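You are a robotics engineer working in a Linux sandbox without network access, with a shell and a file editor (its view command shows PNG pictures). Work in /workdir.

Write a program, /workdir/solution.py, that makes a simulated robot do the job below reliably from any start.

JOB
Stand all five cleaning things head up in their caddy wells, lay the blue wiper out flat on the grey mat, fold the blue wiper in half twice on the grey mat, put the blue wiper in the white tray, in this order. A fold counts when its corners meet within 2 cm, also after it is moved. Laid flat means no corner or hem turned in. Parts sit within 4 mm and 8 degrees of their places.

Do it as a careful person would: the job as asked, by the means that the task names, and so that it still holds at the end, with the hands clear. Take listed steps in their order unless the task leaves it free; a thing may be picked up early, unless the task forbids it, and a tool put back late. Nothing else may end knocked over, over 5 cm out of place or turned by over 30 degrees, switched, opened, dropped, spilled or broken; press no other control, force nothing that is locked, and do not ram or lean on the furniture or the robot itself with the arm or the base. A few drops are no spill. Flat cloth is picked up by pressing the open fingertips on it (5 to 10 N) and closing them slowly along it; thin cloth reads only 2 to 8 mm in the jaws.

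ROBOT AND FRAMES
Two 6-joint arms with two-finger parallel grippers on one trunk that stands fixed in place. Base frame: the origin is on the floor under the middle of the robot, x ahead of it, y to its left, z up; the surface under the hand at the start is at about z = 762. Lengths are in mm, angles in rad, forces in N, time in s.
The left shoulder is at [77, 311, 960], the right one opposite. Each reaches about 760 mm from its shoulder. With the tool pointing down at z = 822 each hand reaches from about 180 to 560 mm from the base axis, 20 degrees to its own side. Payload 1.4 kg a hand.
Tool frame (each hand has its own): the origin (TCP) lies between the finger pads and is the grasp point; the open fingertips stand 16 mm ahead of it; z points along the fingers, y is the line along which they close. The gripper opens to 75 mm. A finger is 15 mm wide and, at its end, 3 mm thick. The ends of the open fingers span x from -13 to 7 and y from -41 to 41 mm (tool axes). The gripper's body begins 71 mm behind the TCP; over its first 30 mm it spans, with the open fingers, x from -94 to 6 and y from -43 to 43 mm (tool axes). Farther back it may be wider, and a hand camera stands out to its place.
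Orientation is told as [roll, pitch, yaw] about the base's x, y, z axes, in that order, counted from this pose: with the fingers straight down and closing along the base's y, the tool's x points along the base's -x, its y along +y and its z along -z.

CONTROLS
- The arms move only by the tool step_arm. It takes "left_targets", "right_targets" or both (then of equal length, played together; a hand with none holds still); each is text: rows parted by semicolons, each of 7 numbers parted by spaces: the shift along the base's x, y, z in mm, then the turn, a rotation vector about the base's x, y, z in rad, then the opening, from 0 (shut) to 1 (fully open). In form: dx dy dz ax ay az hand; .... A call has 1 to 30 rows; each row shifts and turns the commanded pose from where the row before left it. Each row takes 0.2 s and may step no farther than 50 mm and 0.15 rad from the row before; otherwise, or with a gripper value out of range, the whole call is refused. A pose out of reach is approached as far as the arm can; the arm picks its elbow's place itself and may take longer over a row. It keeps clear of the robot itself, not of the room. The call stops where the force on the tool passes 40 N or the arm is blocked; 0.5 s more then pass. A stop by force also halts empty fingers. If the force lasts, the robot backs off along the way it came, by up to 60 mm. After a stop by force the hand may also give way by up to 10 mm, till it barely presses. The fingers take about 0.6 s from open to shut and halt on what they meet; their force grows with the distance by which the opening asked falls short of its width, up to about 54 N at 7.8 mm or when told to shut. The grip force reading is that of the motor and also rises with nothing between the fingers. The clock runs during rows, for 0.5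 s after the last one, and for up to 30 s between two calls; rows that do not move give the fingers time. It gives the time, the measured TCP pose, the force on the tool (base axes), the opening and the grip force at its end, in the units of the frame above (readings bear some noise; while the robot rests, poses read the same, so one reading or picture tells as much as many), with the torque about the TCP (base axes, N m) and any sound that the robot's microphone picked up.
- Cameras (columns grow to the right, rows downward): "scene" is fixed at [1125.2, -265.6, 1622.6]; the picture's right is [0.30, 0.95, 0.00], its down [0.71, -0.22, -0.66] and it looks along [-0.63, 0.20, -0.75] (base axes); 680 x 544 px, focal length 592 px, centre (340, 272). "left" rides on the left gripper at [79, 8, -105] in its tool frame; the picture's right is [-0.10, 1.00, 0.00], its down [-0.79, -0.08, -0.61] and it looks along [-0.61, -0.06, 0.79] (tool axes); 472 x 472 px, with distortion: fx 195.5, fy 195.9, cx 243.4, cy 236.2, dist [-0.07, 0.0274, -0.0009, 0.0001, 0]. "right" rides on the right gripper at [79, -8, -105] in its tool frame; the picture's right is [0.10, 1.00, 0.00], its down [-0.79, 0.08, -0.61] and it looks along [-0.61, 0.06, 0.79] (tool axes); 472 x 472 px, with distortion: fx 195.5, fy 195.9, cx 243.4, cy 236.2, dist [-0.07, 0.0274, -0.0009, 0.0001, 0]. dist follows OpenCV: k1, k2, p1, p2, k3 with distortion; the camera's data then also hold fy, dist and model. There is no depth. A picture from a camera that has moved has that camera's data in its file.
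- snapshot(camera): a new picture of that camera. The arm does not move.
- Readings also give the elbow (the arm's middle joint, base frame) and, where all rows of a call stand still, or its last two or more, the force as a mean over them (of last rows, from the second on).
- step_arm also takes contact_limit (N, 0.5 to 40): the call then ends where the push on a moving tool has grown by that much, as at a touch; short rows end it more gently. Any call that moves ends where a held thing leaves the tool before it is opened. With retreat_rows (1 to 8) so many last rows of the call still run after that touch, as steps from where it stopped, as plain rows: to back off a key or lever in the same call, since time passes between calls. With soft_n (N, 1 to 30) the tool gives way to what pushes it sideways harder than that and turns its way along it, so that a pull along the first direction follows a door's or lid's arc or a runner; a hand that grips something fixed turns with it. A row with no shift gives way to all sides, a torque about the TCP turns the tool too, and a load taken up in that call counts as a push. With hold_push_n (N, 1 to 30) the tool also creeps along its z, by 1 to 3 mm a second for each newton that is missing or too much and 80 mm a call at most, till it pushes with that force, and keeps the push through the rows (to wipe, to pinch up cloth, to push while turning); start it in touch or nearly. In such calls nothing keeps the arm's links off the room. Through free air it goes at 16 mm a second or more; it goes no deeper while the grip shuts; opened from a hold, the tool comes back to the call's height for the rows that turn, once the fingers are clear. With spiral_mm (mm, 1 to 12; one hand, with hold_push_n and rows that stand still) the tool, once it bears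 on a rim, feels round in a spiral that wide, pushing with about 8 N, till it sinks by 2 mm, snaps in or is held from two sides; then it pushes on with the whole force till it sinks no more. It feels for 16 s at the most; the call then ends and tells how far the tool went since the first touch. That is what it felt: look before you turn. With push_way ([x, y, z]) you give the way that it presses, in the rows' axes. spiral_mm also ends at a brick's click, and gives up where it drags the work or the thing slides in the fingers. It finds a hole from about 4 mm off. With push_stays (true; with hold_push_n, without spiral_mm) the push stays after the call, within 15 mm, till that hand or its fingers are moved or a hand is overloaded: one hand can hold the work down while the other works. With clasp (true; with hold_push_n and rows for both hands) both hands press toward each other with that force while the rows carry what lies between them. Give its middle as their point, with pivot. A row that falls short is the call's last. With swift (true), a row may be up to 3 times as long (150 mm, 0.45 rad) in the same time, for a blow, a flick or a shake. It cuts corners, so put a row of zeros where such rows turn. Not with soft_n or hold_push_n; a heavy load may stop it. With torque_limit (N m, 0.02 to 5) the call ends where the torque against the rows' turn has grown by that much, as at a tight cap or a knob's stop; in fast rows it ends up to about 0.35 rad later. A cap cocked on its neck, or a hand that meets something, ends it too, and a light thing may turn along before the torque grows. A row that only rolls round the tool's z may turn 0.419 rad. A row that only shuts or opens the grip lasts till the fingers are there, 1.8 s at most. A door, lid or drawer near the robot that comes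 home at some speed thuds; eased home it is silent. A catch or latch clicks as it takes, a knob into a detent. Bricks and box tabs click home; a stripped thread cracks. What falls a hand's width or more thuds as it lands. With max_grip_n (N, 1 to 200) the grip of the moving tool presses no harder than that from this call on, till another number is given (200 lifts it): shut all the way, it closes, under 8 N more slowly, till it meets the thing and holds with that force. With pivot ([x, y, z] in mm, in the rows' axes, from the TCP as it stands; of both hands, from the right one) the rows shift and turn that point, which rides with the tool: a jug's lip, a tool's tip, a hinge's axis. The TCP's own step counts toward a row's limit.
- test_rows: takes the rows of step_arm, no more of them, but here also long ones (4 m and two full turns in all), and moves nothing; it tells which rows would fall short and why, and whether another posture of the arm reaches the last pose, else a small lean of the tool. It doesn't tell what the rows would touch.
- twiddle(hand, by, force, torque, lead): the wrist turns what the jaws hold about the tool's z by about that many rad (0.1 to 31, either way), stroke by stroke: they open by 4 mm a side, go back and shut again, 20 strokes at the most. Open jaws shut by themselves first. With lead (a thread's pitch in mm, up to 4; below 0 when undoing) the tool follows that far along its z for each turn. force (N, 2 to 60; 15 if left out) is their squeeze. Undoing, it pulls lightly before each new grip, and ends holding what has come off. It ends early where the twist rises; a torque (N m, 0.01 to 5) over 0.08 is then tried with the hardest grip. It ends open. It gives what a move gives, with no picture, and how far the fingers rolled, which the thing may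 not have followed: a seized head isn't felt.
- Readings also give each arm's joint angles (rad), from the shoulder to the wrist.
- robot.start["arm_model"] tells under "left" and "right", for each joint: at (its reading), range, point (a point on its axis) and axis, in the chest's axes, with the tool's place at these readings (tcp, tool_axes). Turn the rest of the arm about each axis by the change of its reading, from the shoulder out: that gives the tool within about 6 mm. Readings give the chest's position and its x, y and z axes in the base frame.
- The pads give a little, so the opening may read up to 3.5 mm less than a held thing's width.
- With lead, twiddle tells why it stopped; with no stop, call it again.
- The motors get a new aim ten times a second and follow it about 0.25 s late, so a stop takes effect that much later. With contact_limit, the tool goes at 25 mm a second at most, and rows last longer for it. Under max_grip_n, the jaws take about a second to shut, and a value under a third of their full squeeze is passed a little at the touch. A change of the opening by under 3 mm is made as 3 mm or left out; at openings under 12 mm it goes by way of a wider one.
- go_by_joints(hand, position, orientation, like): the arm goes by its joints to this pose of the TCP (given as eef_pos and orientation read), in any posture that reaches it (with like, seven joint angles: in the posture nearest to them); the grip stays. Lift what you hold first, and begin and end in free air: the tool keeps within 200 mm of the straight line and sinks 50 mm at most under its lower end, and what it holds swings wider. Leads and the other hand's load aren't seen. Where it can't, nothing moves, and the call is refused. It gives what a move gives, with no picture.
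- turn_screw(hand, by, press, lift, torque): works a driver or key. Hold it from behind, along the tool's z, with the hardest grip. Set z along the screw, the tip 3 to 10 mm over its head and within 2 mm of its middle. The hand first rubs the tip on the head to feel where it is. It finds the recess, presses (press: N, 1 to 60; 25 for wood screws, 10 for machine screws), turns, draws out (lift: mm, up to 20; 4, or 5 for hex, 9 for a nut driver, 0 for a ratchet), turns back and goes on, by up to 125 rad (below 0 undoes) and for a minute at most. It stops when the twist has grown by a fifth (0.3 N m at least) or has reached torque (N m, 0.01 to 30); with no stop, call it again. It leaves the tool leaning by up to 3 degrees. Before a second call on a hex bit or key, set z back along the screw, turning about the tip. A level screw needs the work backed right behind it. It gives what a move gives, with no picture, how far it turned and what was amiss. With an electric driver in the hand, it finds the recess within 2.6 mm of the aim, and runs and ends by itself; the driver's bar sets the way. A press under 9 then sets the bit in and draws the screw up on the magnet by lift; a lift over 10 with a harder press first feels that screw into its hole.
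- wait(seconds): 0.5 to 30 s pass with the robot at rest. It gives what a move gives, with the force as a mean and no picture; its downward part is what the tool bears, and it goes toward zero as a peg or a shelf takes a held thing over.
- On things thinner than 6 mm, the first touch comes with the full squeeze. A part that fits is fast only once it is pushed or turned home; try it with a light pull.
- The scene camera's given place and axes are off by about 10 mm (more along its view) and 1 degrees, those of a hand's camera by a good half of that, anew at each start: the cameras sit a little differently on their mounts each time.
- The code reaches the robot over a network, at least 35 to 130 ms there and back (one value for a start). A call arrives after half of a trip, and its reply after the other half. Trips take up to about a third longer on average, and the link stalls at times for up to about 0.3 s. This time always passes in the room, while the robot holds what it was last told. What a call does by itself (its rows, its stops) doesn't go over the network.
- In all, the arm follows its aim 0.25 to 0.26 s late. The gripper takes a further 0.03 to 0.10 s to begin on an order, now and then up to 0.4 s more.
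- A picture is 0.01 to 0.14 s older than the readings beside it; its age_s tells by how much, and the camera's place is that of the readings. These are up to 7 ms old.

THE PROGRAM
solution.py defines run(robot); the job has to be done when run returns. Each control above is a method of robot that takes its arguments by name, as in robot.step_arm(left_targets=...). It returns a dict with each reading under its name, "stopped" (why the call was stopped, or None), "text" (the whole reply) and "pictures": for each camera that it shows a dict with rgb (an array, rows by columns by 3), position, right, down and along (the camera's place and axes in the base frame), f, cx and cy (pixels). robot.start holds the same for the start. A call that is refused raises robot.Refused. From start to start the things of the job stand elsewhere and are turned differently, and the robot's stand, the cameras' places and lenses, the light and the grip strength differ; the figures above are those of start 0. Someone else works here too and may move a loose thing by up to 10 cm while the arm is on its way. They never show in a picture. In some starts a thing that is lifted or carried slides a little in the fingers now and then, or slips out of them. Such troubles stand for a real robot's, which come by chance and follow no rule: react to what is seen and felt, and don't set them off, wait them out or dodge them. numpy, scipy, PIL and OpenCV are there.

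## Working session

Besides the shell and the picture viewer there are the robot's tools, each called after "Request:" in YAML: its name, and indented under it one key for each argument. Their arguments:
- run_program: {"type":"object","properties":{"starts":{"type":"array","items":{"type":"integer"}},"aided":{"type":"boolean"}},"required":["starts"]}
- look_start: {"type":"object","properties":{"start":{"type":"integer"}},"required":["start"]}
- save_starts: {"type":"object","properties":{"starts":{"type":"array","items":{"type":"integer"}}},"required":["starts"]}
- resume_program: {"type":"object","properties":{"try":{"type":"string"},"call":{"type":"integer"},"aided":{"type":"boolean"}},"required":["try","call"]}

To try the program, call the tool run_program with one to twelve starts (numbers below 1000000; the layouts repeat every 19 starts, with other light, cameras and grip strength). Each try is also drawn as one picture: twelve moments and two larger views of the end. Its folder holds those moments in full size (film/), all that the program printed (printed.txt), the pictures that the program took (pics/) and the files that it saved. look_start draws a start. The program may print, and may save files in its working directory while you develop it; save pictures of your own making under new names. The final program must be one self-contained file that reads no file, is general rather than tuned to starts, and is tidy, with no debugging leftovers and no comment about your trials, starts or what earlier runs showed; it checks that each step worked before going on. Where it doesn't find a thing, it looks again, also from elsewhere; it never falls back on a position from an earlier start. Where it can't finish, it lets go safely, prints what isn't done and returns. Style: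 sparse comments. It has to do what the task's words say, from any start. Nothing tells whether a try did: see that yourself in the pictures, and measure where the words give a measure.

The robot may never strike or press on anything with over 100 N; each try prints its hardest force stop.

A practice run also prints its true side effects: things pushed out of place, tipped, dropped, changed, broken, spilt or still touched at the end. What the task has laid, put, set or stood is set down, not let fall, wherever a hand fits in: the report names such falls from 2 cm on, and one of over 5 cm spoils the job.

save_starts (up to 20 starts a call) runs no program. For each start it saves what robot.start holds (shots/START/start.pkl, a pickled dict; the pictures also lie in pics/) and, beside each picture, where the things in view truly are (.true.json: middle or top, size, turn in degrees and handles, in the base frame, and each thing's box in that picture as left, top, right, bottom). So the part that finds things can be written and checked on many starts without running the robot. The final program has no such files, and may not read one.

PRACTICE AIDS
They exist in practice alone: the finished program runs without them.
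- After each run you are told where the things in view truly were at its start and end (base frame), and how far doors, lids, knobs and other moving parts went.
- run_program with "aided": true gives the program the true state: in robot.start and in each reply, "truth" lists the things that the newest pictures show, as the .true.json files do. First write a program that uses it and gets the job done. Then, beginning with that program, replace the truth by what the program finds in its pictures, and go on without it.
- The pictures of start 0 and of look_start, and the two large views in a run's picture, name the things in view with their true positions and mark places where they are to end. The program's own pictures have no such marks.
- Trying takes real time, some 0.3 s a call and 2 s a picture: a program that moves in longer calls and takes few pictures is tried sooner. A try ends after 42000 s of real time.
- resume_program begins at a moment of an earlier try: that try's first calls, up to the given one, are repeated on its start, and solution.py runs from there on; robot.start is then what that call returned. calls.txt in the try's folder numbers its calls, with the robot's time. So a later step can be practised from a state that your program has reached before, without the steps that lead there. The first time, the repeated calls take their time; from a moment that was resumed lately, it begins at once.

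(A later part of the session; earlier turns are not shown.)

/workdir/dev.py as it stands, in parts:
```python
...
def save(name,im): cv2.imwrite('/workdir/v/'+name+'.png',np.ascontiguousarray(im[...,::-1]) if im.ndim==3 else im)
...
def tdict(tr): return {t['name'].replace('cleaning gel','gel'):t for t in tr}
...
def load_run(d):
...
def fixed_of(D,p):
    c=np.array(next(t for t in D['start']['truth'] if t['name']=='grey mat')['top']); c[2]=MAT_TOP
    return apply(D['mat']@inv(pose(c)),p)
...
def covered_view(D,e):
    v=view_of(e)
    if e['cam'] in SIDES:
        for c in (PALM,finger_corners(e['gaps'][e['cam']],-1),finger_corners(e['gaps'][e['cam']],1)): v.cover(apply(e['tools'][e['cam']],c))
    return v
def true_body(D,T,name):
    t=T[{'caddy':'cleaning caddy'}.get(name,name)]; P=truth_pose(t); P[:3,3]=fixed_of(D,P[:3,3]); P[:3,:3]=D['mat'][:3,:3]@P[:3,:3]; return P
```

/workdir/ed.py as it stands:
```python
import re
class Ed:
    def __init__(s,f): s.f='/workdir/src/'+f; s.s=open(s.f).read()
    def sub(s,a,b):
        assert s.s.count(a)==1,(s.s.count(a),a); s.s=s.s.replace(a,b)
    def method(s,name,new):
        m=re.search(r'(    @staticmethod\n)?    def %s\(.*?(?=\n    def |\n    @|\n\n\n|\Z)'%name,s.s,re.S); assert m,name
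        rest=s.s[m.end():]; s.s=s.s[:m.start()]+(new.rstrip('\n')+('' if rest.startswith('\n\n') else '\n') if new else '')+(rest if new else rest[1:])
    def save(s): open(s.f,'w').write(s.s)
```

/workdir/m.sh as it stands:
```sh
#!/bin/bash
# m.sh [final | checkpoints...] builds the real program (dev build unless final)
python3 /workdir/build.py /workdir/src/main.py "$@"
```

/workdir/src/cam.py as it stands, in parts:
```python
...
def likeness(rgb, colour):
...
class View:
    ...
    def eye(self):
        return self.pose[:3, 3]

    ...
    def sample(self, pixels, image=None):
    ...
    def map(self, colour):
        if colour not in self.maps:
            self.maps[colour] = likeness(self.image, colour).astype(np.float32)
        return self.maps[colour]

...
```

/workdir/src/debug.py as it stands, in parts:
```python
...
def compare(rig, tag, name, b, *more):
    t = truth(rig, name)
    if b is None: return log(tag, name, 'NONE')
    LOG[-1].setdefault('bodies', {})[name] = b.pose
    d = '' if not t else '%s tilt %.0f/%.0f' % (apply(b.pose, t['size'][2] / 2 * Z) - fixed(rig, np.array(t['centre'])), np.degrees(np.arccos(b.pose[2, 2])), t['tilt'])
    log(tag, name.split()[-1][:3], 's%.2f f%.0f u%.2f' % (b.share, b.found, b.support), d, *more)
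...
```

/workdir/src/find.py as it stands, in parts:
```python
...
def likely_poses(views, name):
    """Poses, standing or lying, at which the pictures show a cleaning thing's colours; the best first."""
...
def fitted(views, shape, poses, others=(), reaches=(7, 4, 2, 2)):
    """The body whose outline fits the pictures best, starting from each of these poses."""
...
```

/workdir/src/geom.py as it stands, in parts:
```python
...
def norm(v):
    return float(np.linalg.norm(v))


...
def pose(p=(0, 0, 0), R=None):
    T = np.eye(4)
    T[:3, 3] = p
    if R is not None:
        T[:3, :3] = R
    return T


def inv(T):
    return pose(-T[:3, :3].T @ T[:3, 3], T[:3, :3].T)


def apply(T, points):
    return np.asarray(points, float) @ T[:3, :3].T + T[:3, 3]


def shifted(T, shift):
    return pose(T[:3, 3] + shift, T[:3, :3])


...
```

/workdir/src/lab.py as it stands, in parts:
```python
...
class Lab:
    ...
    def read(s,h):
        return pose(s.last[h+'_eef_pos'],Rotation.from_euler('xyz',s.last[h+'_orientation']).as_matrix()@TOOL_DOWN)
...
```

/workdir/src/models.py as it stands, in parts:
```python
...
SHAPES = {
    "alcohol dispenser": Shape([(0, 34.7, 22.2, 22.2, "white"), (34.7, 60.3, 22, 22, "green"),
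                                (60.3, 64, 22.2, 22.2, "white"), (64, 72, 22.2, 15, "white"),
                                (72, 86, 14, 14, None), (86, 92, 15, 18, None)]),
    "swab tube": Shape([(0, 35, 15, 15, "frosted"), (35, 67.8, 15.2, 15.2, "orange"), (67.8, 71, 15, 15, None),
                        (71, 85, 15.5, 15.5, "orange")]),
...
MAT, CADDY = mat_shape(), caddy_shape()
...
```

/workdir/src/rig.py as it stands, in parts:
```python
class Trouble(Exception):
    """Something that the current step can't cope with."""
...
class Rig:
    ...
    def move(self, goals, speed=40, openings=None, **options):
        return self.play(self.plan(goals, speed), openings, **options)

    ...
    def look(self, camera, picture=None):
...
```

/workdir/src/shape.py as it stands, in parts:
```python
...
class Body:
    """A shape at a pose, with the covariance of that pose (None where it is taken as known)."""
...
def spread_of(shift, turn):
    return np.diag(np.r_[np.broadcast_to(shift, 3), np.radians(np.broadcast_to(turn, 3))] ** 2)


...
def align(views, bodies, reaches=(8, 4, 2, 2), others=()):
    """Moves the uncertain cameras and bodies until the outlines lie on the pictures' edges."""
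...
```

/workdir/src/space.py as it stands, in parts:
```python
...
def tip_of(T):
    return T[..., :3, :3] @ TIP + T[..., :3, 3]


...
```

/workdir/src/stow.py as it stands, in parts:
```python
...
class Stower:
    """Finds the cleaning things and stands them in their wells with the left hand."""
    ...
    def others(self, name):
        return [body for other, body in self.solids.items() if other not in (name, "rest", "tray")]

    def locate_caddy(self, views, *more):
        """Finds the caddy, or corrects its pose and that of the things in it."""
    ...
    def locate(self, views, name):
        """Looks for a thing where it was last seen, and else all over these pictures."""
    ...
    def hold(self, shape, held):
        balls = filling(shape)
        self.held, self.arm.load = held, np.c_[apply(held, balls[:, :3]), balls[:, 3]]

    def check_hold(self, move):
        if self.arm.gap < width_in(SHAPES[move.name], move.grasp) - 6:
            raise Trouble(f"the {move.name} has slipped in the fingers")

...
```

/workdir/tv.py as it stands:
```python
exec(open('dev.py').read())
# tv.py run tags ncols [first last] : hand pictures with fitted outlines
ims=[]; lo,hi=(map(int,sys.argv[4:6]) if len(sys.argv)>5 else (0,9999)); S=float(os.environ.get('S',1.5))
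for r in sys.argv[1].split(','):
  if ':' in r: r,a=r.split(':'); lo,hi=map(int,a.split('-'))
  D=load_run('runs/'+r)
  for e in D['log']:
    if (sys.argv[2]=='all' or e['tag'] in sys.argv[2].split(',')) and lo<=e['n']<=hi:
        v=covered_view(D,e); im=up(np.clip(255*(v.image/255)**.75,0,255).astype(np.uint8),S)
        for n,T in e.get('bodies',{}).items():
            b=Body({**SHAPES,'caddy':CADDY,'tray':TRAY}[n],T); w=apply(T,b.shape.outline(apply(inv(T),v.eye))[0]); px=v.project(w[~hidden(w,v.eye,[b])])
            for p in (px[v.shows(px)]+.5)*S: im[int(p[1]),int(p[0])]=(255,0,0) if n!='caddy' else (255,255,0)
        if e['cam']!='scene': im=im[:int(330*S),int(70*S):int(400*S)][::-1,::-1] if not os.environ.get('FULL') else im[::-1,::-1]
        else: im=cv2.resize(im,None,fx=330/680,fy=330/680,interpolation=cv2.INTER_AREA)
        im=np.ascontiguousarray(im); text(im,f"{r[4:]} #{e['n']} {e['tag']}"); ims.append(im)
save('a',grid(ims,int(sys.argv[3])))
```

View /workdir/v/a.png

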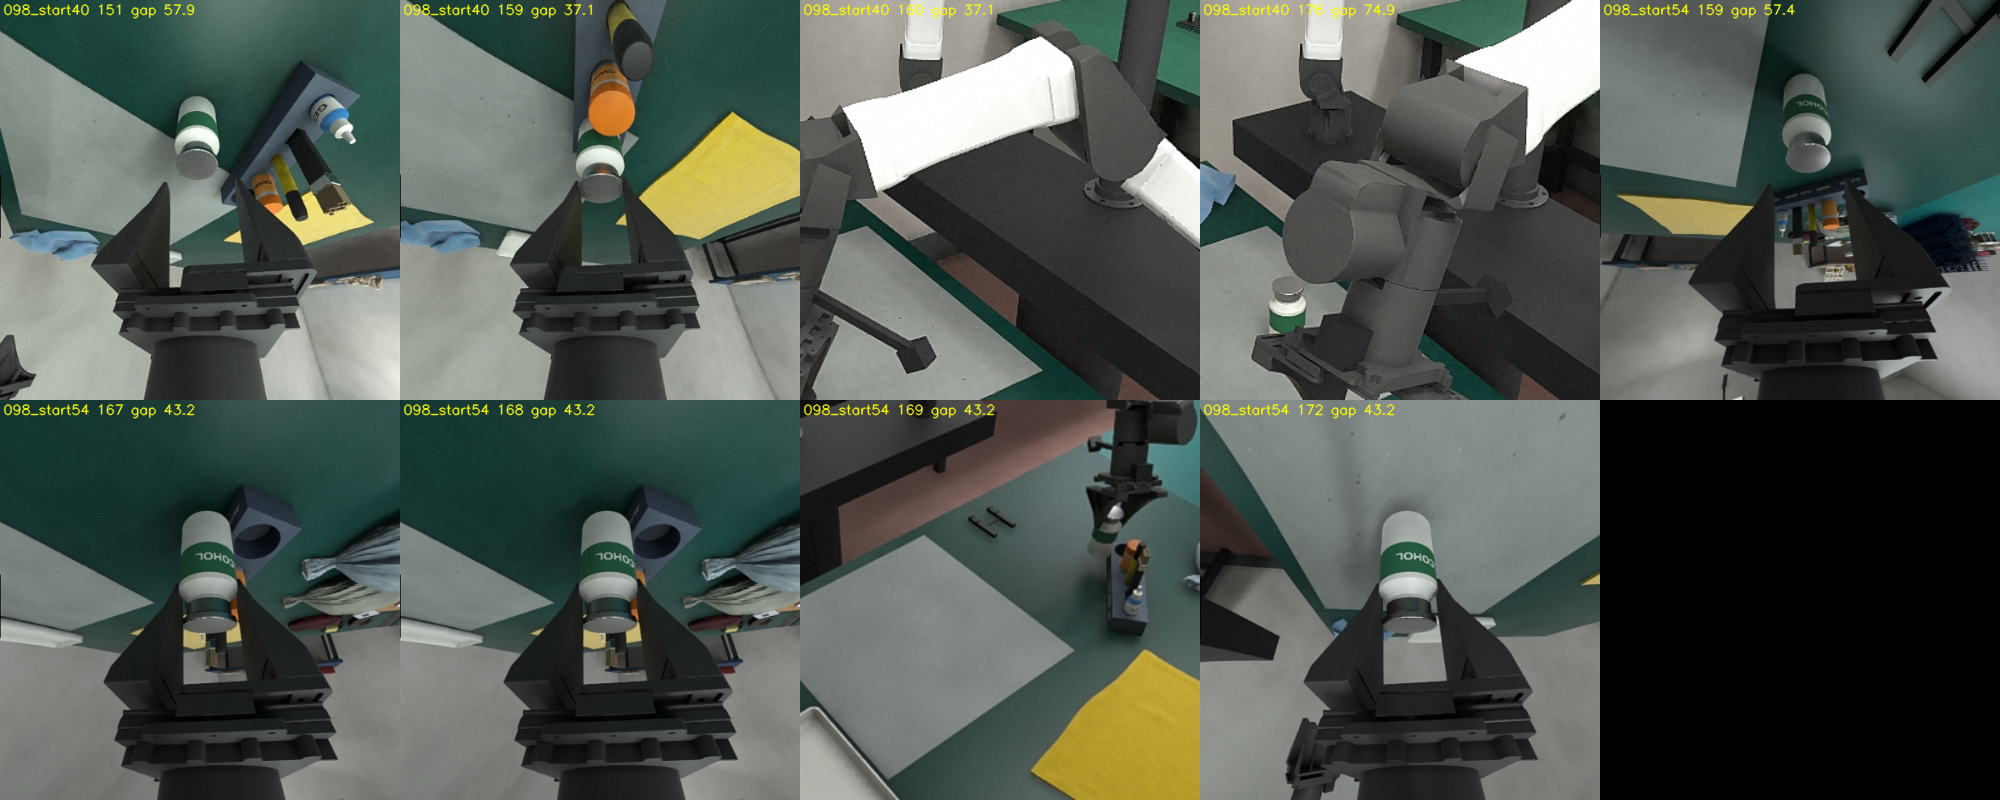

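```bash
cd /workdir && sed -n 61,200p src/shape.py; sed -n 1,45p src/cam.py; cat runs/09[78]_*/dbg.txt runs/106*/dbg.txt | grep " sight[01] " | awk '{print $4, substr($5,2), substr($6,2)}' | sort | awk '{a[$1]=a[$1]" "int($2*100)"/"$3} END{for(k in a) print k, a[k]}' | cut -c1-330
```

```text
class Body:
    """A shape at a pose, with the covariance of that pose (None where it is taken as known)."""

    def __init__(self, shape, T=None, spread=None):
        self.shape, self.pose, self.spread = shape, T, spread
        self.found = self.share = self.support = 0.0

    def gap(self, points):
        return self.shape.gap(apply(inv(self.pose), points))


def spread_of(shift, turn):
    return np.diag(np.r_[np.broadcast_to(shift, 3), np.radians(np.broadcast_to(turn, 3))] ** 2)


def hidden(points, eye, solids):
    out = np.zeros(len(points), bool)
    if len(points) and solids:
        runs = np.r_[np.arange(2, 30, 3.0), np.arange(30, 220, 6.0)]
        along = points[:, None] + unit(eye - points)[:, None] * runs[:, None]
        for solid in solids:
            out |= solid.gap(along).min(1) < -0.3
    return out


def find_edges(view, pixels, normals, colours, reach, beside):
    """Searches along each normal for the place where its colour ends."""
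    offsets = np.arange(-reach - 3, reach + 3.01, 0.5)
    profile = view.sample(pixels[:, None] + normals[:, None] * offsets[:, None])
    width = len(offsets) - 12
    part = lambda shift: profile[:, 6 + shift:6 + shift + width]
    inner, outer = (part(-3) + part(-4)) / 2, (part(3) + part(4)) / 2
    slope = np.linalg.norm(part(1) - part(-1), axis=2)
    score = np.zeros(slope.shape)
    for colour in set(colours):
        rows = colours == colour
        other = likeness(outer[rows], beside) if beside else 1 - likeness(outer[rows], colour)
        if colour == "slate":
            other = np.maximum(other, np.clip((inner[rows].sum(2) / (outer[rows].sum(2) + 1) - 1.1) * 4, 0, 1))
        score[rows] = likeness(inner[rows], colour) * other
    score *= slope / (slope + 0.06 * inner.max(2) + 3) * np.exp(-0.4 * (offsets[6:-6] / reach) ** 2)
    score[:, 1:-1] *= (slope[:, 1:-1] >= slope[:, :-2]) & (slope[:, 1:-1] >= slope[:, 2:])
    best = score[:, 1:-1].argmax(1) + 1
    rows = np.arange(len(pixels))
    before, peak, after = (slope[rows, best + k] for k in (-1, 0, 1))
    found = offsets[6:-6][best] + 0.25 * (before - after) / np.minimum(before - 2 * peak + after, -1e-3)
    found = pixels + normals * found[:, None]
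    return found, (score[rows, best] > 0.15) & view.shows(found)


def match_outline(view, body, reach, solids):
    point, tangent, out, weight, colour = body.shape.outline(apply(inv(body.pose), view.eye))
    world = apply(body.pose, point)
    pixels = view.project(world)
    keep = view.shows(pixels)
    keep[keep] = ~hidden(world[keep], view.eye, solids)
    if not keep.any():
        return None
    point, world, pixels, weight = point[keep], world[keep], pixels[keep], weight[keep]
    tangent = view.project(world + 0.1 * tangent[keep] @ body.pose[:3, :3].T) - pixels
    normal = unit(np.c_[tangent[:, 1], -tangent[:, 0]])
    outward = view.project(world + 0.1 * out[keep] @ body.pose[:3, :3].T) - pixels
    normal *= np.where((outward * normal).sum(1) < 0, -1, 1)[:, None]
    weight = weight * np.minimum(np.linalg.norm(tangent, axis=1) * 10 * body.shape.step / 3, 1.5)
    found, good = find_edges(view, pixels, normal, colour[keep], reach, body.shape.beside)
    return point[good], found[good], normal[good], weight[good], weight.sum()


def align(views, bodies, reaches=(8, 4, 2, 2), others=()):
    """Moves the uncertain cameras and bodies until the outlines lie on the pictures' edges."""
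    free = [item for item in (*views, *bodies) if item.spread is not None]
    slot = {id(item): slice(6 * k, 6 * k + 6) for k, item in enumerate(free)}
    start = [item.pose for item in free]
    # The last unknown is how many pixels outside the true outline the edges show.
    prior = np.eye(6 * len(free) + 1) * (4 if all(view.spread is None for view in views) else 1e6)
    for item in free:
        prior[slot[id(item)], slot[id(item)]] = np.linalg.inv(item.spread)
    x = np.zeros(len(prior))
    solids = [body for body in (*bodies, *others) if body.shape.length > 3]
    for reach in reaches:
        matches = [(view, body, match_outline(view, body, reach, solids)) for view in views for body in bodies]
        matches = [match for match in matches if match[2] is not None]
        for scale in (reach / 2, reach / 4, reach / 5):
            info, pull = np.zeros_like(prior), np.zeros_like(x)
            tally = {id(body): [0.0, 1e-6] for body in bodies}
            for view, body, (point, found, normal, weight, total) in matches:
                world = apply(body.pose, point)
                pixels = view.project(world)
                miss = ((pixels - found) * normal).sum(1) + x[-1]
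                slope = np.stack([((view.project(world + 0.1 * a) - pixels) * normal).sum(1) * 10 for a in (X, Y, Z)], 1)
                J = np.zeros((len(point), len(x)))
                J[:, -1] = 1
                for item, sign in ((view, -1), (body, 1)):
                    if id(item) in slot:
                        J[:, slot[id(item)]] = sign * np.c_[slope, np.cross(world - item.pose[:3, 3], slope)]
                w = weight / (1 + (miss / max(scale, 0.5)) ** 2) ** 2 / (0.7 + 0.3 * reach) ** 2 * 2
                info += J.T @ (J * w[:, None])
                pull += J.T @ (w * miss)
                tally[id(body)][0] += weight[np.abs(miss) < 1.2].sum()
                tally[id(body)][1] += total
            x -= np.linalg.solve(info + prior, pull + prior @ x)
            x[-1] = np.clip(x[-1], -1, 1)
            for item, first in zip(free, start):
                item.pose = nudged(first, x[slot[id(item)]])
    for body in bodies:
        body.found, body.share = tally[id(body)][0], tally[id(body)][0] / tally[id(body)][1]
    for item in free:
        item.info = info[slot[id(item)], slot[id(item)]]
# Ranges of log(red / green), log(blue / green) and brightness, where the mat reads (140, 140, 140).
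COLOURS = {
    "mat": ((-0.08, 0.10), (-0.07, 0.07), (80, 215)),
    "table": ((-1.6, -0.13), (-0.25, 0.03), (12, 170)),
    "wiper": ((-0.85, -0.15), (0.14, 0.50), (28, 255)),
    "slate": ((-0.22, 0.00), (0.10, 0.32), (50, 215)),
    "white": ((-0.13, 0.12), (-0.10, 0.08), (70, 260)),
    "tray": ((-0.06, 0.12), (-0.09, 0.06), (95, 260)),
    "frosted": ((-0.15, 0.15), (-0.10, 0.08), (45, 220)),
    "black": ((-0.10, 0.25), (-0.08, 0.22), (5, 95)),
    "green": ((-1.8, -0.35), (-0.9, -0.33), (25, 170)),
    "orange": ((0.25, 1.3), (-1.9, -0.35), (55, 260)),
    "yellow": ((-0.03, 0.20), (-2.2, -0.50), (70, 260)),
    "blue": ((-2.6, -0.45), (0.28, 1.0), (35, 260)),
    "bristle": ((0.08, 0.28), (-0.50, -0.16), (50, 235)),
}


def likeness(rgb, colour):
    red, green, blue = (rgb[..., k] + 6.0 for k in range(3))
    value = np.maximum(np.maximum(red, green), blue) - 6.0
    soft = 0.035 + 1.2 / green
    (r0, r1), (b0, b1), (v0, v1) = COLOURS[colour]
    r, b = np.log(red / green), np.log(blue / green)
    out = (np.maximum(np.maximum(r0 - r, r - r1), 0) ** 2 + np.maximum(np.maximum(b0 - b, b - b1), 0) ** 2) / soft ** 2
    out += (np.maximum(v0 - value, 0) / (0.15 * v0)) ** 2 + (np.maximum(value - v1, 0) / (0.1 * v1)) ** 2
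    return np.exp(-0.5 * out)


class View:
    """A colour-balanced picture with its lens and the camera's pose."""

    def __init__(self, picture, gain=(1.06, 1.0, 1.0)):
        self.raw = np.asarray(picture["rgb"])
        self.height, self.width = self.raw.shape[:2]
        axes = np.array([picture[k] for k in ("right", "down", "along")], float).T
        self.told = pose(picture["position"], Rotation.from_matrix(axes).as_matrix())
        self.pose, self.spread = self.told, None
        self.focal = vec(picture["f"], picture.get("fy", picture["f"]))
        self.centre = vec(picture["cx"], picture["cy"]) - 0.5
        self.dist = np.array(picture.get("dist", [0] * 5), float)
        self.image = cv2.GaussianBlur(self.raw.astype(np.float32), (0, 0), 0.6) * np.float32(gain)
        self.covered = np.zeros((self.height, self.width), np.float32)
        self.maps = {}

tub  16/12 17/13 22/17 27/20 36/29 45/35 47/43 48/41 51/44 55/36 56/43 57/38 59/44 62/55 63/54 65/49 65/52 65/52 66/58 67/61 68/53 69/61 70/56 71/48 71/55 71/63 72/50 72/55 72/58 72/58 72/60 73/57 73/61 74/66 75/57 75/71 79/61 80/51 80/83 83/65 84/59 85/74 91/86
bot  28/25 32/33 40/35 45/40 46/40 47/45 48/42 48/43 53/41 61/51 62/67 66/53 67/50 68/44 68/74 69/44 70/45 70/46 70/50 73/50 73/64 75/40 75/52 76/53 77/46 78/49 79/43 80/47 80/50 82/52 85/53 91/50 92/52 92/54 97/60
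pen  65/40 69/30 74/45 79/35 80/65 84/66 84/67 85/67 85/69 86/38 86/74 87/73 88/44 89/64 89/73 90/46 90/47 90/55 90/71 90/78 91/46 92/73 92/73 92/78 93/49 93/56 93/74 94/49 94/57 94/58 94/66 94/71 94/74 95/63 95/71 95/71 95/74 95/78 97/76 98/50 99/57
dis  4/4 5/6 6/7 8/9 9/11 10/10 11/15 14/20 16/15 35/45 41/53 54/50 55/55 56/48 64/53 66/52 67/53 67/63 68/65 70/72 73/66 74/56 74/70 74/77 75/69 75/72 75/83 76/71 76/80 76/85 77/68 78/67 79/76 79/84
bru  36/26 37/32 38/22 46/26 46/33 46/47 47/43 48/34 50/33 52/41 52/44 52/53 53/44 54/36 54/55 54/56 55/38 56/39 56/58 56/59 56/60 57/42 59/48 59/51 59/60 59/61 60/43 60/61 60/61 60/62 61/61 61/64 62/39 62/65 63/45 65/39 65/43 65/50 65/52 65/64 66/41 67/54 67/69 69/57 69/70 71/51 75/78 80/48 86/52 86/88 88/58 90/62 90/76 91/77
```

```bash
cd /workdir && grep " sight[01] " runs/09[78]_*/dbg.txt | grep -v start54 | awk '{s=substr($5,2)+0; if (s<0.46) print}' | cut -c6-140; grep -n "def covered_view" -A12 dev.py; cat > /tmp/e.py <<'E'
from ed import Ed
e=Ed('stow.py')
e.method('check_hold','''    def check_hold(self, move):
        if self.arm.gap < 3:
            raise Trouble(f"the {move.name} has slipped out of the fingers")
''')
e.method('sight','''    def in_hand(self, view, name):
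        """The held thing as this picture shows it: where it was, unless it fits much better slid down or swung round."""
        arm = self.arm

        def fit(slide, shift, turn, reaches):
            T, lever = arm.pose @ self.held @ pose(-slide * Z), np.kron(np.eye(2), arm.pose[:3, :3])
            lever[:3, 3:] = np.cross(arm.pose[:3, :3].T, T[:3, 3] - arm.tip).T
            body = Body(SHAPES[name], T, lever @ spread_of((shift, 0.7, shift), (0.7, turn, 0.7)) @ lever.T)
            align([view], [body], reaches, self.others(name))
            return body

        near = fit(0, 1.2, 1.5, (5, 3, 2, 2))
        if near.share > 0.72:
            return near
        far = max((fit(slide, 5, 12, (24, 16, 10, 6, 3, 2)[first:]) for slide in range(0, 50, 9) for first in (0, 3)), key=lambda body: body.found)
        return far if far.found > 1.25 * near.found + 3 else near

    def sight(self, move):
        """Measures in one picture how the thing sits in the hand and where its well is."""
        view = self.rig.look(self.arm.side)
        thing = self.in_hand(view, move.name)
        compare(self.rig, "sight0", move.name, thing, apply(inv(self.arm.pose), thing.pose[:3, 3]) - self.held[:3, 3])  #DBG
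        self.hold(thing.shape, inv(self.arm.pose) @ thing.pose)
        if move.home and not self.locate_caddy([view], thing):
            raise Trouble("the caddy isn't where it was seen")
''')
e.save()
E
PYTHONPATH=. python3 /tmp/e.py; ./m.sh; cat > t_s.py <<'E'
exec(open('dev.py').read())
import types,time
for r in sys.argv[1:]:
    D=load_run('runs/'+r); solids={}; out=[]
    for e in D['log']:
        B=e.get('bodies',{})
        if e['tag'] in('sight','trouble') and e['cam']=='left' and e['gaps']['left']<50:
            name=next((n for n in B if n in SHAPES),None) or name
            t=next((t for k,t in tdict(e['truth']).items() if name in k),None)
            if not t: continue
            S=Stower.__new__(Stower); T=e['tools']['left']; S.arm=types.SimpleNamespace(pose=T,tip=tip_of(T)); S.solids={k:v for k,v in solids.items() if k!=name}
            v=covered_view(D,e); c=fixed_of(D,np.array(t['centre'])); P=B.get(name,pose(c)); P=shifted(P,c-apply(P,t['size'][2]/2*Z)); o=[]
            for s in (0,7,19,38):
                S.held=inv(T)@P@pose(s*Z); t0=time.process_time(); b=S.in_hand(v,name); d=apply(b.pose,t['size'][2]/2*Z)-c
                o.append('%.0f/%.0f'%(norm(d[:2]),d[2]))
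            out.append('%d%s %.1f '%(e['n'],name.split()[1][:3],b.share)+' '.join(o))
        for n,T in B.items(): solids[n]=Body({**SHAPES,'caddy':CADDY}[n],T)
    print(r,' | '.join(out[:11]),'%.1fs'%(time.process_time()-t0))
E
(python3 t_s.py 098_start{40,54,38,39} >/tmp/a.txt 2>&1 & python3 t_s.py 098_start{41,42,43,47} > /tmp/b.txt 2>&1; wait); cat /tmp/a.txt /tmp/b.txt
```

```text
097_start35/dbg.txt:[129 #74] sight1 bot s0.29 f25 u0.00 [ 1.5 -2.4  4.1] tilt 1/1 [-0.9 -1.6  1.7]
097_start35/dbg.txt:[170 #97] sight0 bru s0.37 f32 u0.00 [-2.8 13.5  2.5] tilt 0/8 [-0.2 -0.2  0.5]
097_start37/dbg.txt:[128 #71] sight0 bot s0.40 f35 u0.00 [-3.2  3.5  3.4] tilt 1/1 [ 0.3 -0.2 -0.8]
097_start37/dbg.txt:[178 #94] sight0 bru s0.36 f26 u0.00 [ 2.   6.1 -1.1] tilt 16/16 [-0.3 -1.3  0.7]
097_start37/dbg.txt:[295 #164] sight0 tub s0.45 f35 u0.00 [ 5.  -2.1 -3.8] tilt 1/1 [ 1.8  0.5 -1.3]
097_start37/dbg.txt:[357 #200] sight1 tub s0.36 f29 u0.00 [-4.2  2.   4.1] tilt 25/23 [  5.4   0.3 -22.5]
097_start37/dbg.txt:[359 #202] sight0 tub s0.17 f13 u0.00 [-7.4  3.3  9.7] tilt 0/1 [-0.5  0.2 -0.4]
097_start37/dbg.txt:[362 #204] sight0 tub s0.16 f12 u0.00 [-7.5  0.6 10.4] tilt 2/2 [-0.7 -0.3 -0.9]
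097_start37/dbg.txt:[376 #212] sight1 tub s0.27 f20 u0.00 [-2.5  0.  15. ] tilt 3/3 [-4.3 -0.3  7. ]
097_start37/dbg.txt:[378 #214] sight0 tub s0.22 f17 u0.00 [-2.6 -0.9 13.5] tilt 2/5 [-0.1 -0.3  0.2]
098_start42/dbg.txt:[229 #122] sight0 bot s0.45 f40 u0.00 [-0.5 -0.2  2.7] tilt 0/1 [ 0.5 -0.1  0.5]
098_start42/dbg.txt:[424 #214] sight0 bru s0.38 f22 u0.00 [1.  1.4 0.9] tilt 0/1 [-0.4 -0.  -0. ]
098_start43/dbg.txt:[361 #202] sight1 dis s0.35 f45 u0.00 [-4.5  3.5 -0.8] tilt 2/1 [ 1.7  0.1 -5.4]
098_start43/dbg.txt:[362 #204] sight0 dis s0.41 f53 u0.00 [-3.9  4.4 -1. ] tilt 1/2 [-0.3 -0.1  0.2]
72:def covered_view(D,e):
73-    v=view_of(e)
74-    if e['cam'] in SIDES:
75-        for c in (PALM,finger_corners(e['gaps'][e['cam']],-1),finger_corners(e['gaps'][e['cam']],1)): v.cover(apply(e['tools'][e['cam']],c))
76-    return v
77-def true_body(D,T,name):
78-    t=T[{'caddy':'cleaning caddy'}.get(name,name)]; P=truth_pose(t); P[:3,3]=fixed_of(D,P[:3,3]); P[:3,:3]=D['mat'][:3,:3]@P[:3,:3]; return P
098_start40 75bot 0.8 1/1 2/-1 2/0 2/1 | 96bru 0.9 2/-0 2/7 2/19 5/-2 | 117pen 0.9 1/1 1/7 5/0 5/1 | 138tub 0.9 1/-0 2/-1 1/1 2/-1 | 159tub 0.9 3/0 2/4 4/-2 3/-0 0.4s
098_start54 75bot 0.6 1/-1 1/-1 1/-1 1/-1 | 77bot 0.7 1/1 2/2 2/2 2/2 | 79bot 0.6 0/-0 1/-0 0/-0 1/-0 | 100bru 0.6 0/-1 2/-2 2/-2 2/-2 | 125pen 0.9 1/-3 1/-3 1/-3 1/-3 | 146tub 0.7 2/-1 3/-2 3/-2 3/-2 | 167dis 0.8 1/-0 1/-1 1/-1 1/-0 | 168dis 0.7 1/0 1/0 1/0 1/0 | 172dis 0.3 7/-9 8/-9 2/-3 4/2 | 174dis 0.4 3/-2 3/-2 3/-3 3/-2 | 176dis 0.2 8/-5 8/-5 6/-1 3/-0 0.5s
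098_start38 75bot 0.7 2/2 4/-0 2/3 3/1 | 96tub 0.7 1/1 2/6 3/-1 3/-1 | 117dis 0.3 0/0 0/7 3/21 3/22 | 138pen 1.0 2/-1 7/-0 1/-5 1/-5 | 168pen 0.7 1/2 1/7 0/19 0/38 | 176pen 0.7 0/1 0/7 0/19 0/38 | 184pen 0.7 1/2 0/7 0/19 0/38 | 206bru 0.5 1/0 0/7 1/-21 1/-16 0.2s
098_start39 72dis 0.7 2/0 2/1 4/3 4/3 | 93tub 0.8 5/5 6/6 7/7 5/5 | 114pen 0.9 1/1 1/6 3/1 5/2 | 135bot 0.9 3/-4 2/1 2/-3 4/3 | 156bru 0.3 3/2 3/2 3/2 3/2 0.4s
098_start41 75bot 0.9 1/2 1/2 1/2 1/2 | 96bru 0.6 1/1 4/-2 2/1 2/1 | 117pen 0.9 1/1 1/7 1/19 3/1 | 138tub 0.6 1/2 0/2 0/3 0/3 | 159dis 0.7 1/0 1/6 5/-7 3/-5 0.2s
098_start42 75dis 0.7 1/0 2/4 1/4 2/4 | 77dis 0.7 1/0 2/4 2/4 2/4 | 99tub 0.5 2/1 1/1 8/-5 2/1 | 101tub 0.6 2/1 1/2 1/3 1/2 | 122bot 0.6 1/2 2/2 1/2 1/2 | 143pen 1.0 1/0 0/-0 0/-0 0/-1 | 173pen 1.0 1/0 0/7 0/19 1/-1 | 183pen 1.0 1/1 0/7 0/19 1/-0 | 193pen 1.0 0/-0 0/7 0/19 3/-0 | 214bru 0.4 1/1 1/0 1/0 1/0 0.3s
098_start43 90tub 0.8 3/-2 3/-2 3/-2 3/-2 | 92tub 0.8 2/-2 3/-2 3/-2 3/-2 | 113bot 0.8 7/-2 7/-2 7/-1 6/-2 | 121bot 0.7 4/-3 5/-3 4/-3 4/-3 | 129bot 0.8 3/-3 5/-2 4/-2 4/-2 | 150pen 0.9 1/-0 1/7 1/19 1/-5 | 152pen 0.9 1/-1 1/6 1/19 1/-3 | 173bru 0.6 2/0 2/7 5/-16 9/-4 | 181bru 0.7 1/1 3/-1 4/-0 3/-1 | 202dis 0.1 0/-1 0/-3 1/0 1/-3 | 204dis 0.2 1/-3 1/-0 1/-0 1/-2 0.5s
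098_start47 75bot 0.6 0/1 1/1 2/1 2/1 | 96bru 0.6 0/-0 2/-1 2/-1 2/-1 | 117pen 1.0 1/2 1/7 3/1 3/1 | 138tub 0.5 1/0 3/-2 4/-3 4/-3 | 159dis 0.5 1/2 2/4 0/2 2/1 0.5s
```

```bash
cd /workdir && cat > t_l.py <<'E'
# offline locate() on logged surveys: t_l.py run:lo-hi ...
exec(open('dev.py').read())
def compare(*a): pass
for a in sys.argv[1:]:
    r,rg=a.split(':'); lo,hi=map(int,rg.split('-')); D=load_run('runs/'+r); T={}; views=[]
    for e in D['log']:
        if lo<=e['n']<=hi and e['tag']=='find' and e['cam']=='left': views.append(covered_view(D,e)); T.update(tdict(e['truth']))
    out=[]
    for name,sh in SHAPES.items():
        t=next(t for k,t in T.items() if name in k)
        b=fitted(views,sh,likely_poses(views,name),[true_body(D,T,'caddy')])
        out.append(name.split()[1][:3]+(' none' if not b else ' s%.2f u%.2f f%.0f e%.0f'%(b.share,b.support,b.found,norm(apply(b.pose,t['size'][2]/2*Z)-fixed_of(D,np.array(t['centre']))))))
    print(a,len(views),*out,T['alcohol dispenser']['centre'],T['alcohol dispenser']['tilt'])
E
grep "locate dis" runs/098_start54/dbg.txt | cut -c1-100; python3 t_l.py 098_start40:166-176 098_start40:166-185; S=1 FULL=1 python3 tv.py 098_start40:166-185 find 5
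```

```text
[92 #63] locate dis s0.59 f124 u0.70 [0.7 0.6 1.1] tilt 0/0 
[388 #232] locate dis s0.11 f26 u0.29 [ 1.9  8.5 28. ] tilt 0/90 LOST
[403 #241] locate dis s0.08 f35 u0.19 [155.7 393.   26.5] tilt 0/90 LOST
[420 #250] locate dis s0.08 f13 u0.19 [158.4 397.7  27.4] tilt 0/90 LOST
[432 #259] locate dis s0.09 f40 u0.19 [155.4 390.7  26.9] tilt 0/90 LOST
[449 #268] locate dis s0.10 f16 u0.17 [157.9 393.8  27.5] tilt 0/90 LOST
[461 #277] locate dis s0.10 f42 u0.19 [155.9 391.2  26.4] tilt 0/90 LOSTTraceback (most recent call last):
  File "/workdir/t_l.py", line 11, in <module>
    b=fitted(views,sh,likely_poses(views,name),[true_body(D,T,'caddy')])
  File "<string>", line 84, in fitted
  File "<string>", line 140, in align
AttributeError: 'tuple' object has no attribute 'length'
```

View /workdir/v/a.png

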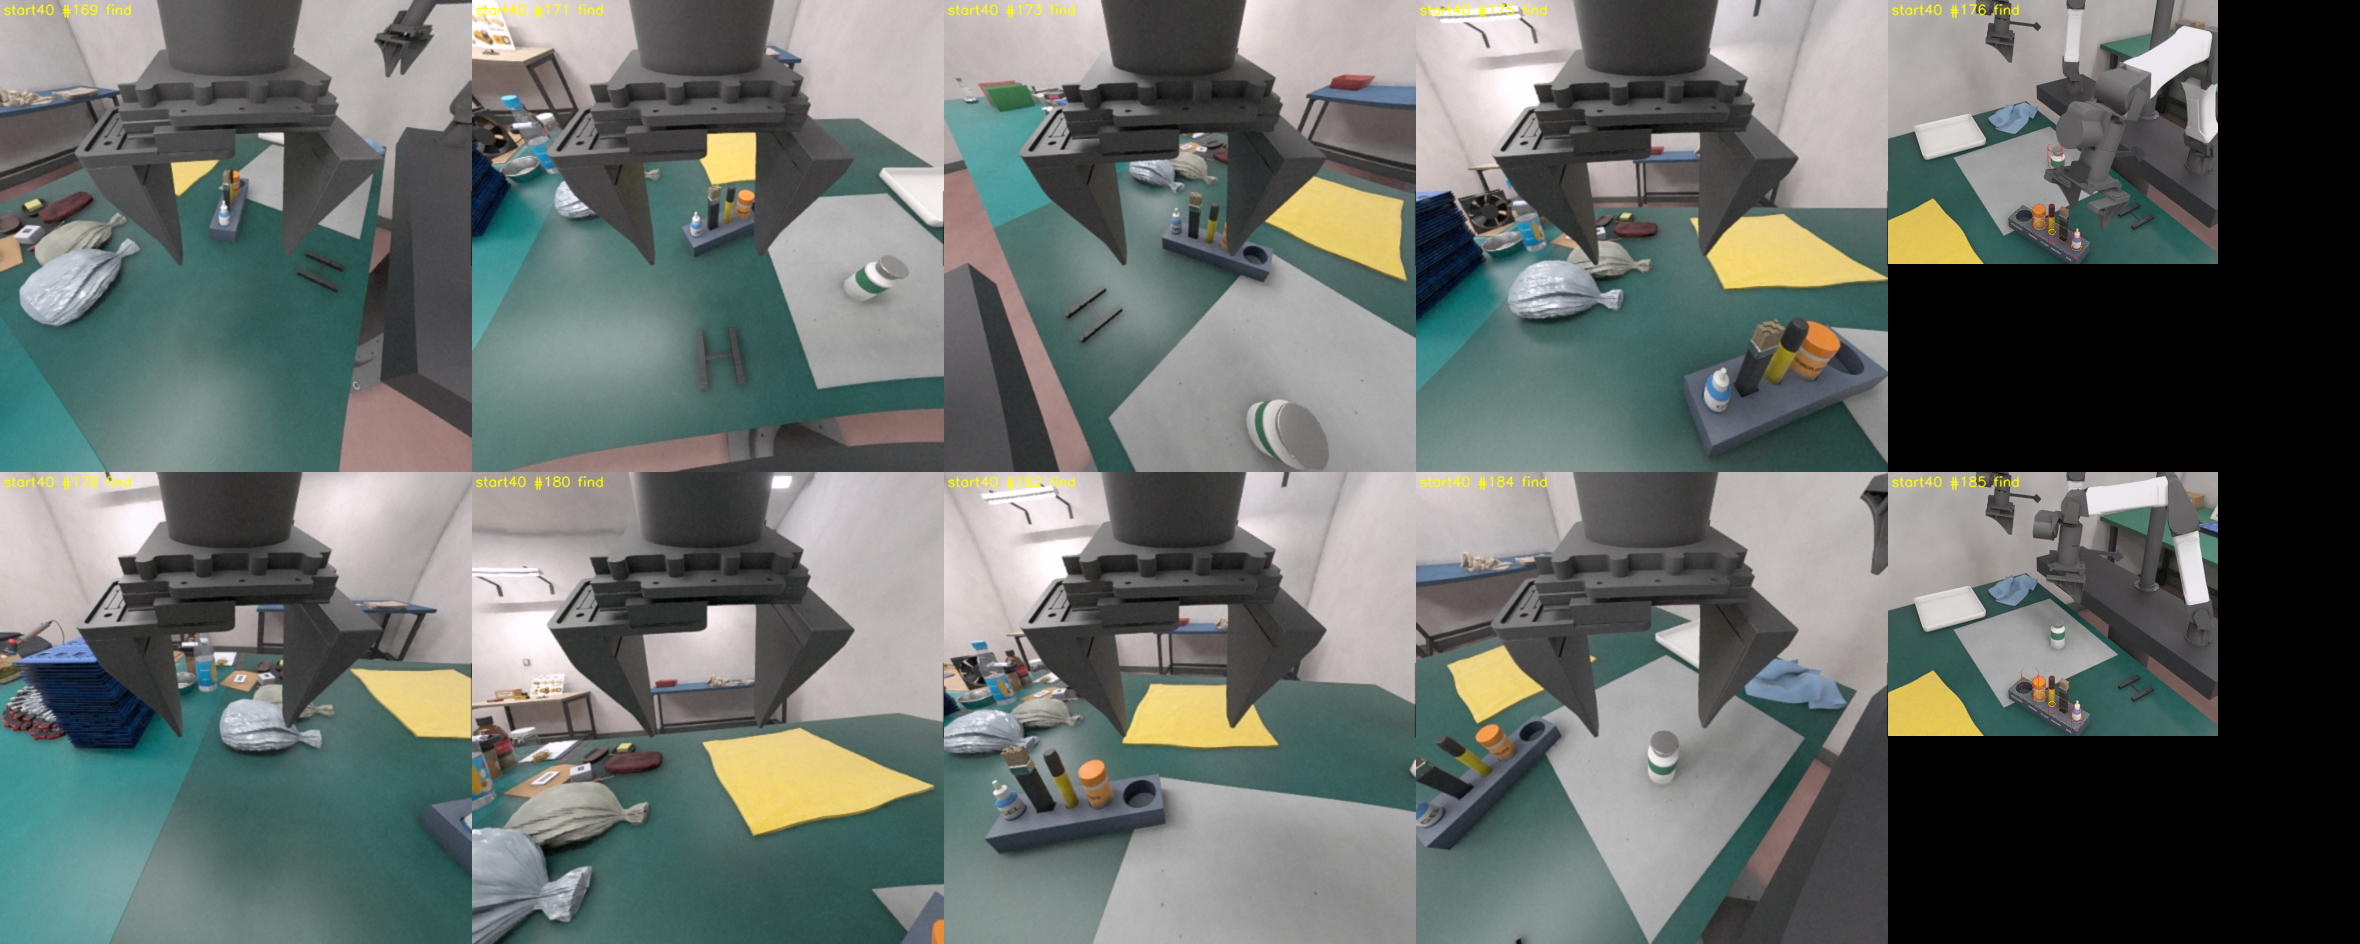

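```bash
cd /workdir && sed -i "s/\[true_body(D,T,'caddy')\]/[Body(CADDY,true_body(D,T,'caddy'))]/" t_l.py && A="098_start40:166-176 098_start40:166-185 098_start54:222-232 098_start54:222-241 098_start54:50-63 098_start39:50-63 098_start43:50-63"; python3 t_l.py $A > /tmp/a.txt; cat > /tmp/e.py <<'E'
from ed import Ed
e=Ed('shape.py')
e.sub('''    return point[good], found[good],''','''    # A pale thing's edge need not show against the mat.
    unseen = np.isin(colour[keep], ("white", "frosted")) & ~good
    weight *= 1 - 0.8 * unseen * likeness(view.sample(pixels + 4 * normal), "white")
    return point[good], found[good],''')
e.save()
E
PYTHONPATH=. python3 /tmp/e.py; ./m.sh; cat /tmp/a.txt; echo; python3 t_l.py $A
```

```text
098_start40:166-176 4 dis s0.38 u0.60 f76 e0 tub s0.64 u0.75 f77 e7 pen s0.60 u0.68 f84 e6 bru s0.46 u0.73 f37 e469 bot s0.24 u0.43 f17 e507 [343.0, 11.0, 808.0] 0
098_start40:166-185 8 dis s0.36 u0.54 f99 e0 tub s0.30 u0.66 f71 e10 pen s0.55 u0.71 f128 e6 bru s0.51 u0.68 f88 e463 bot s0.26 u0.45 f40 e530 [343.0, 11.0, 808.0] 0
098_start54:222-232 4 dis s0.13 u0.55 f18 e24 tub s0.84 u0.74 f55 e11 pen s0.69 u0.73 f26 e14 bru s0.42 u0.70 f23 e6 bot s0.17 u0.31 f15 e185 [453.0, -60.0, 784.0] 90
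098_start54:222-241 8 dis s0.33 u0.61 f97 e5 tub s0.81 u0.77 f175 e5 pen s0.54 u0.70 f91 e7 bru s0.35 u0.70 f67 e7 bot s0.11 u0.49 f9 e575 [453.0, -60.0, 784.0] 90
098_start54:50-63 4 dis s0.56 u0.59 f90 e1 tub s0.78 u0.95 f198 e2 pen s0.80 u0.85 f91 e1 bru s0.60 u0.88 f79 e1 bot s0.70 u0.89 f138 e1 [470.0, 150.0, 806.0] 0
098_start39:50-63 4 dis s0.58 u0.69 f82 e1 tub s0.46 u0.89 f96 e6 pen s0.39 u0.71 f66 e14 bru s0.64 u0.84 f76 e1 bot s0.68 u0.78 f71 e1 [410.0, 150.0, 806.0] 0
098_start43:50-63 4 dis s0.35 u0.73 f80 e2 tub s0.79 u0.87 f99 e3 pen s0.75 u0.98 f171 e4 bru s0.52 u0.83 f70 e2 bot s0.60 u0.61 f119 e2 [532.0, 200.0, 808.0] 0

098_start40:166-176 4 dis s0.62 u0.60 f76 e0 tub s0.65 u0.75 f77 e7 pen s0.60 u0.68 f84 e6 bru s0.46 u0.73 f37 e469 bot s0.25 u0.43 f17 e507 [343.0, 11.0, 808.0] 0
098_start40:166-185 8 dis s0.60 u0.54 f99 e0 tub s0.30 u0.66 f71 e10 pen s0.55 u0.71 f128 e6 bru s0.51 u0.68 f88 e463 bot s0.27 u0.45 f40 e530 [343.0, 11.0, 808.0] 0
098_start54:222-232 4 dis s0.19 u0.55 f18 e24 tub s0.85 u0.74 f55 e11 pen s0.69 u0.73 f26 e14 bru s0.42 u0.70 f23 e6 bot s0.19 u0.31 f15 e185 [453.0, -60.0, 784.0] 90
098_start54:222-241 8 dis s0.51 u0.61 f97 e5 tub s0.82 u0.77 f175 e5 pen s0.54 u0.70 f91 e7 bru s0.35 u0.70 f67 e7 bot s0.12 u0.49 f9 e575 [453.0, -60.0, 784.0] 90
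098_start54:50-63 4 dis s0.63 u0.59 f90 e1 tub s0.79 u0.95 f198 e2 pen s0.80 u0.85 f91 e1 bru s0.60 u0.88 f79 e1 bot s0.74 u0.89 f138 e1 [470.0, 150.0, 806.0] 0
098_start39:50-63 4 dis s0.63 u0.69 f82 e1 tub s0.46 u0.89 f96 e6 pen s0.39 u0.71 f66 e14 bru s0.64 u0.84 f76 e1 bot s0.75 u0.78 f71 e1 [410.0, 150.0, 806.0] 0
098_start43:50-63 4 dis s0.47 u0.73 f80 e2 tub s0.83 u0.87 f99 e3 pen s0.75 u0.98 f171 e4 bru s0.52 u0.83 f70 e2 bot s0.61 u0.61 f119 e2 [532.0, 200.0, 808.0] 0
```

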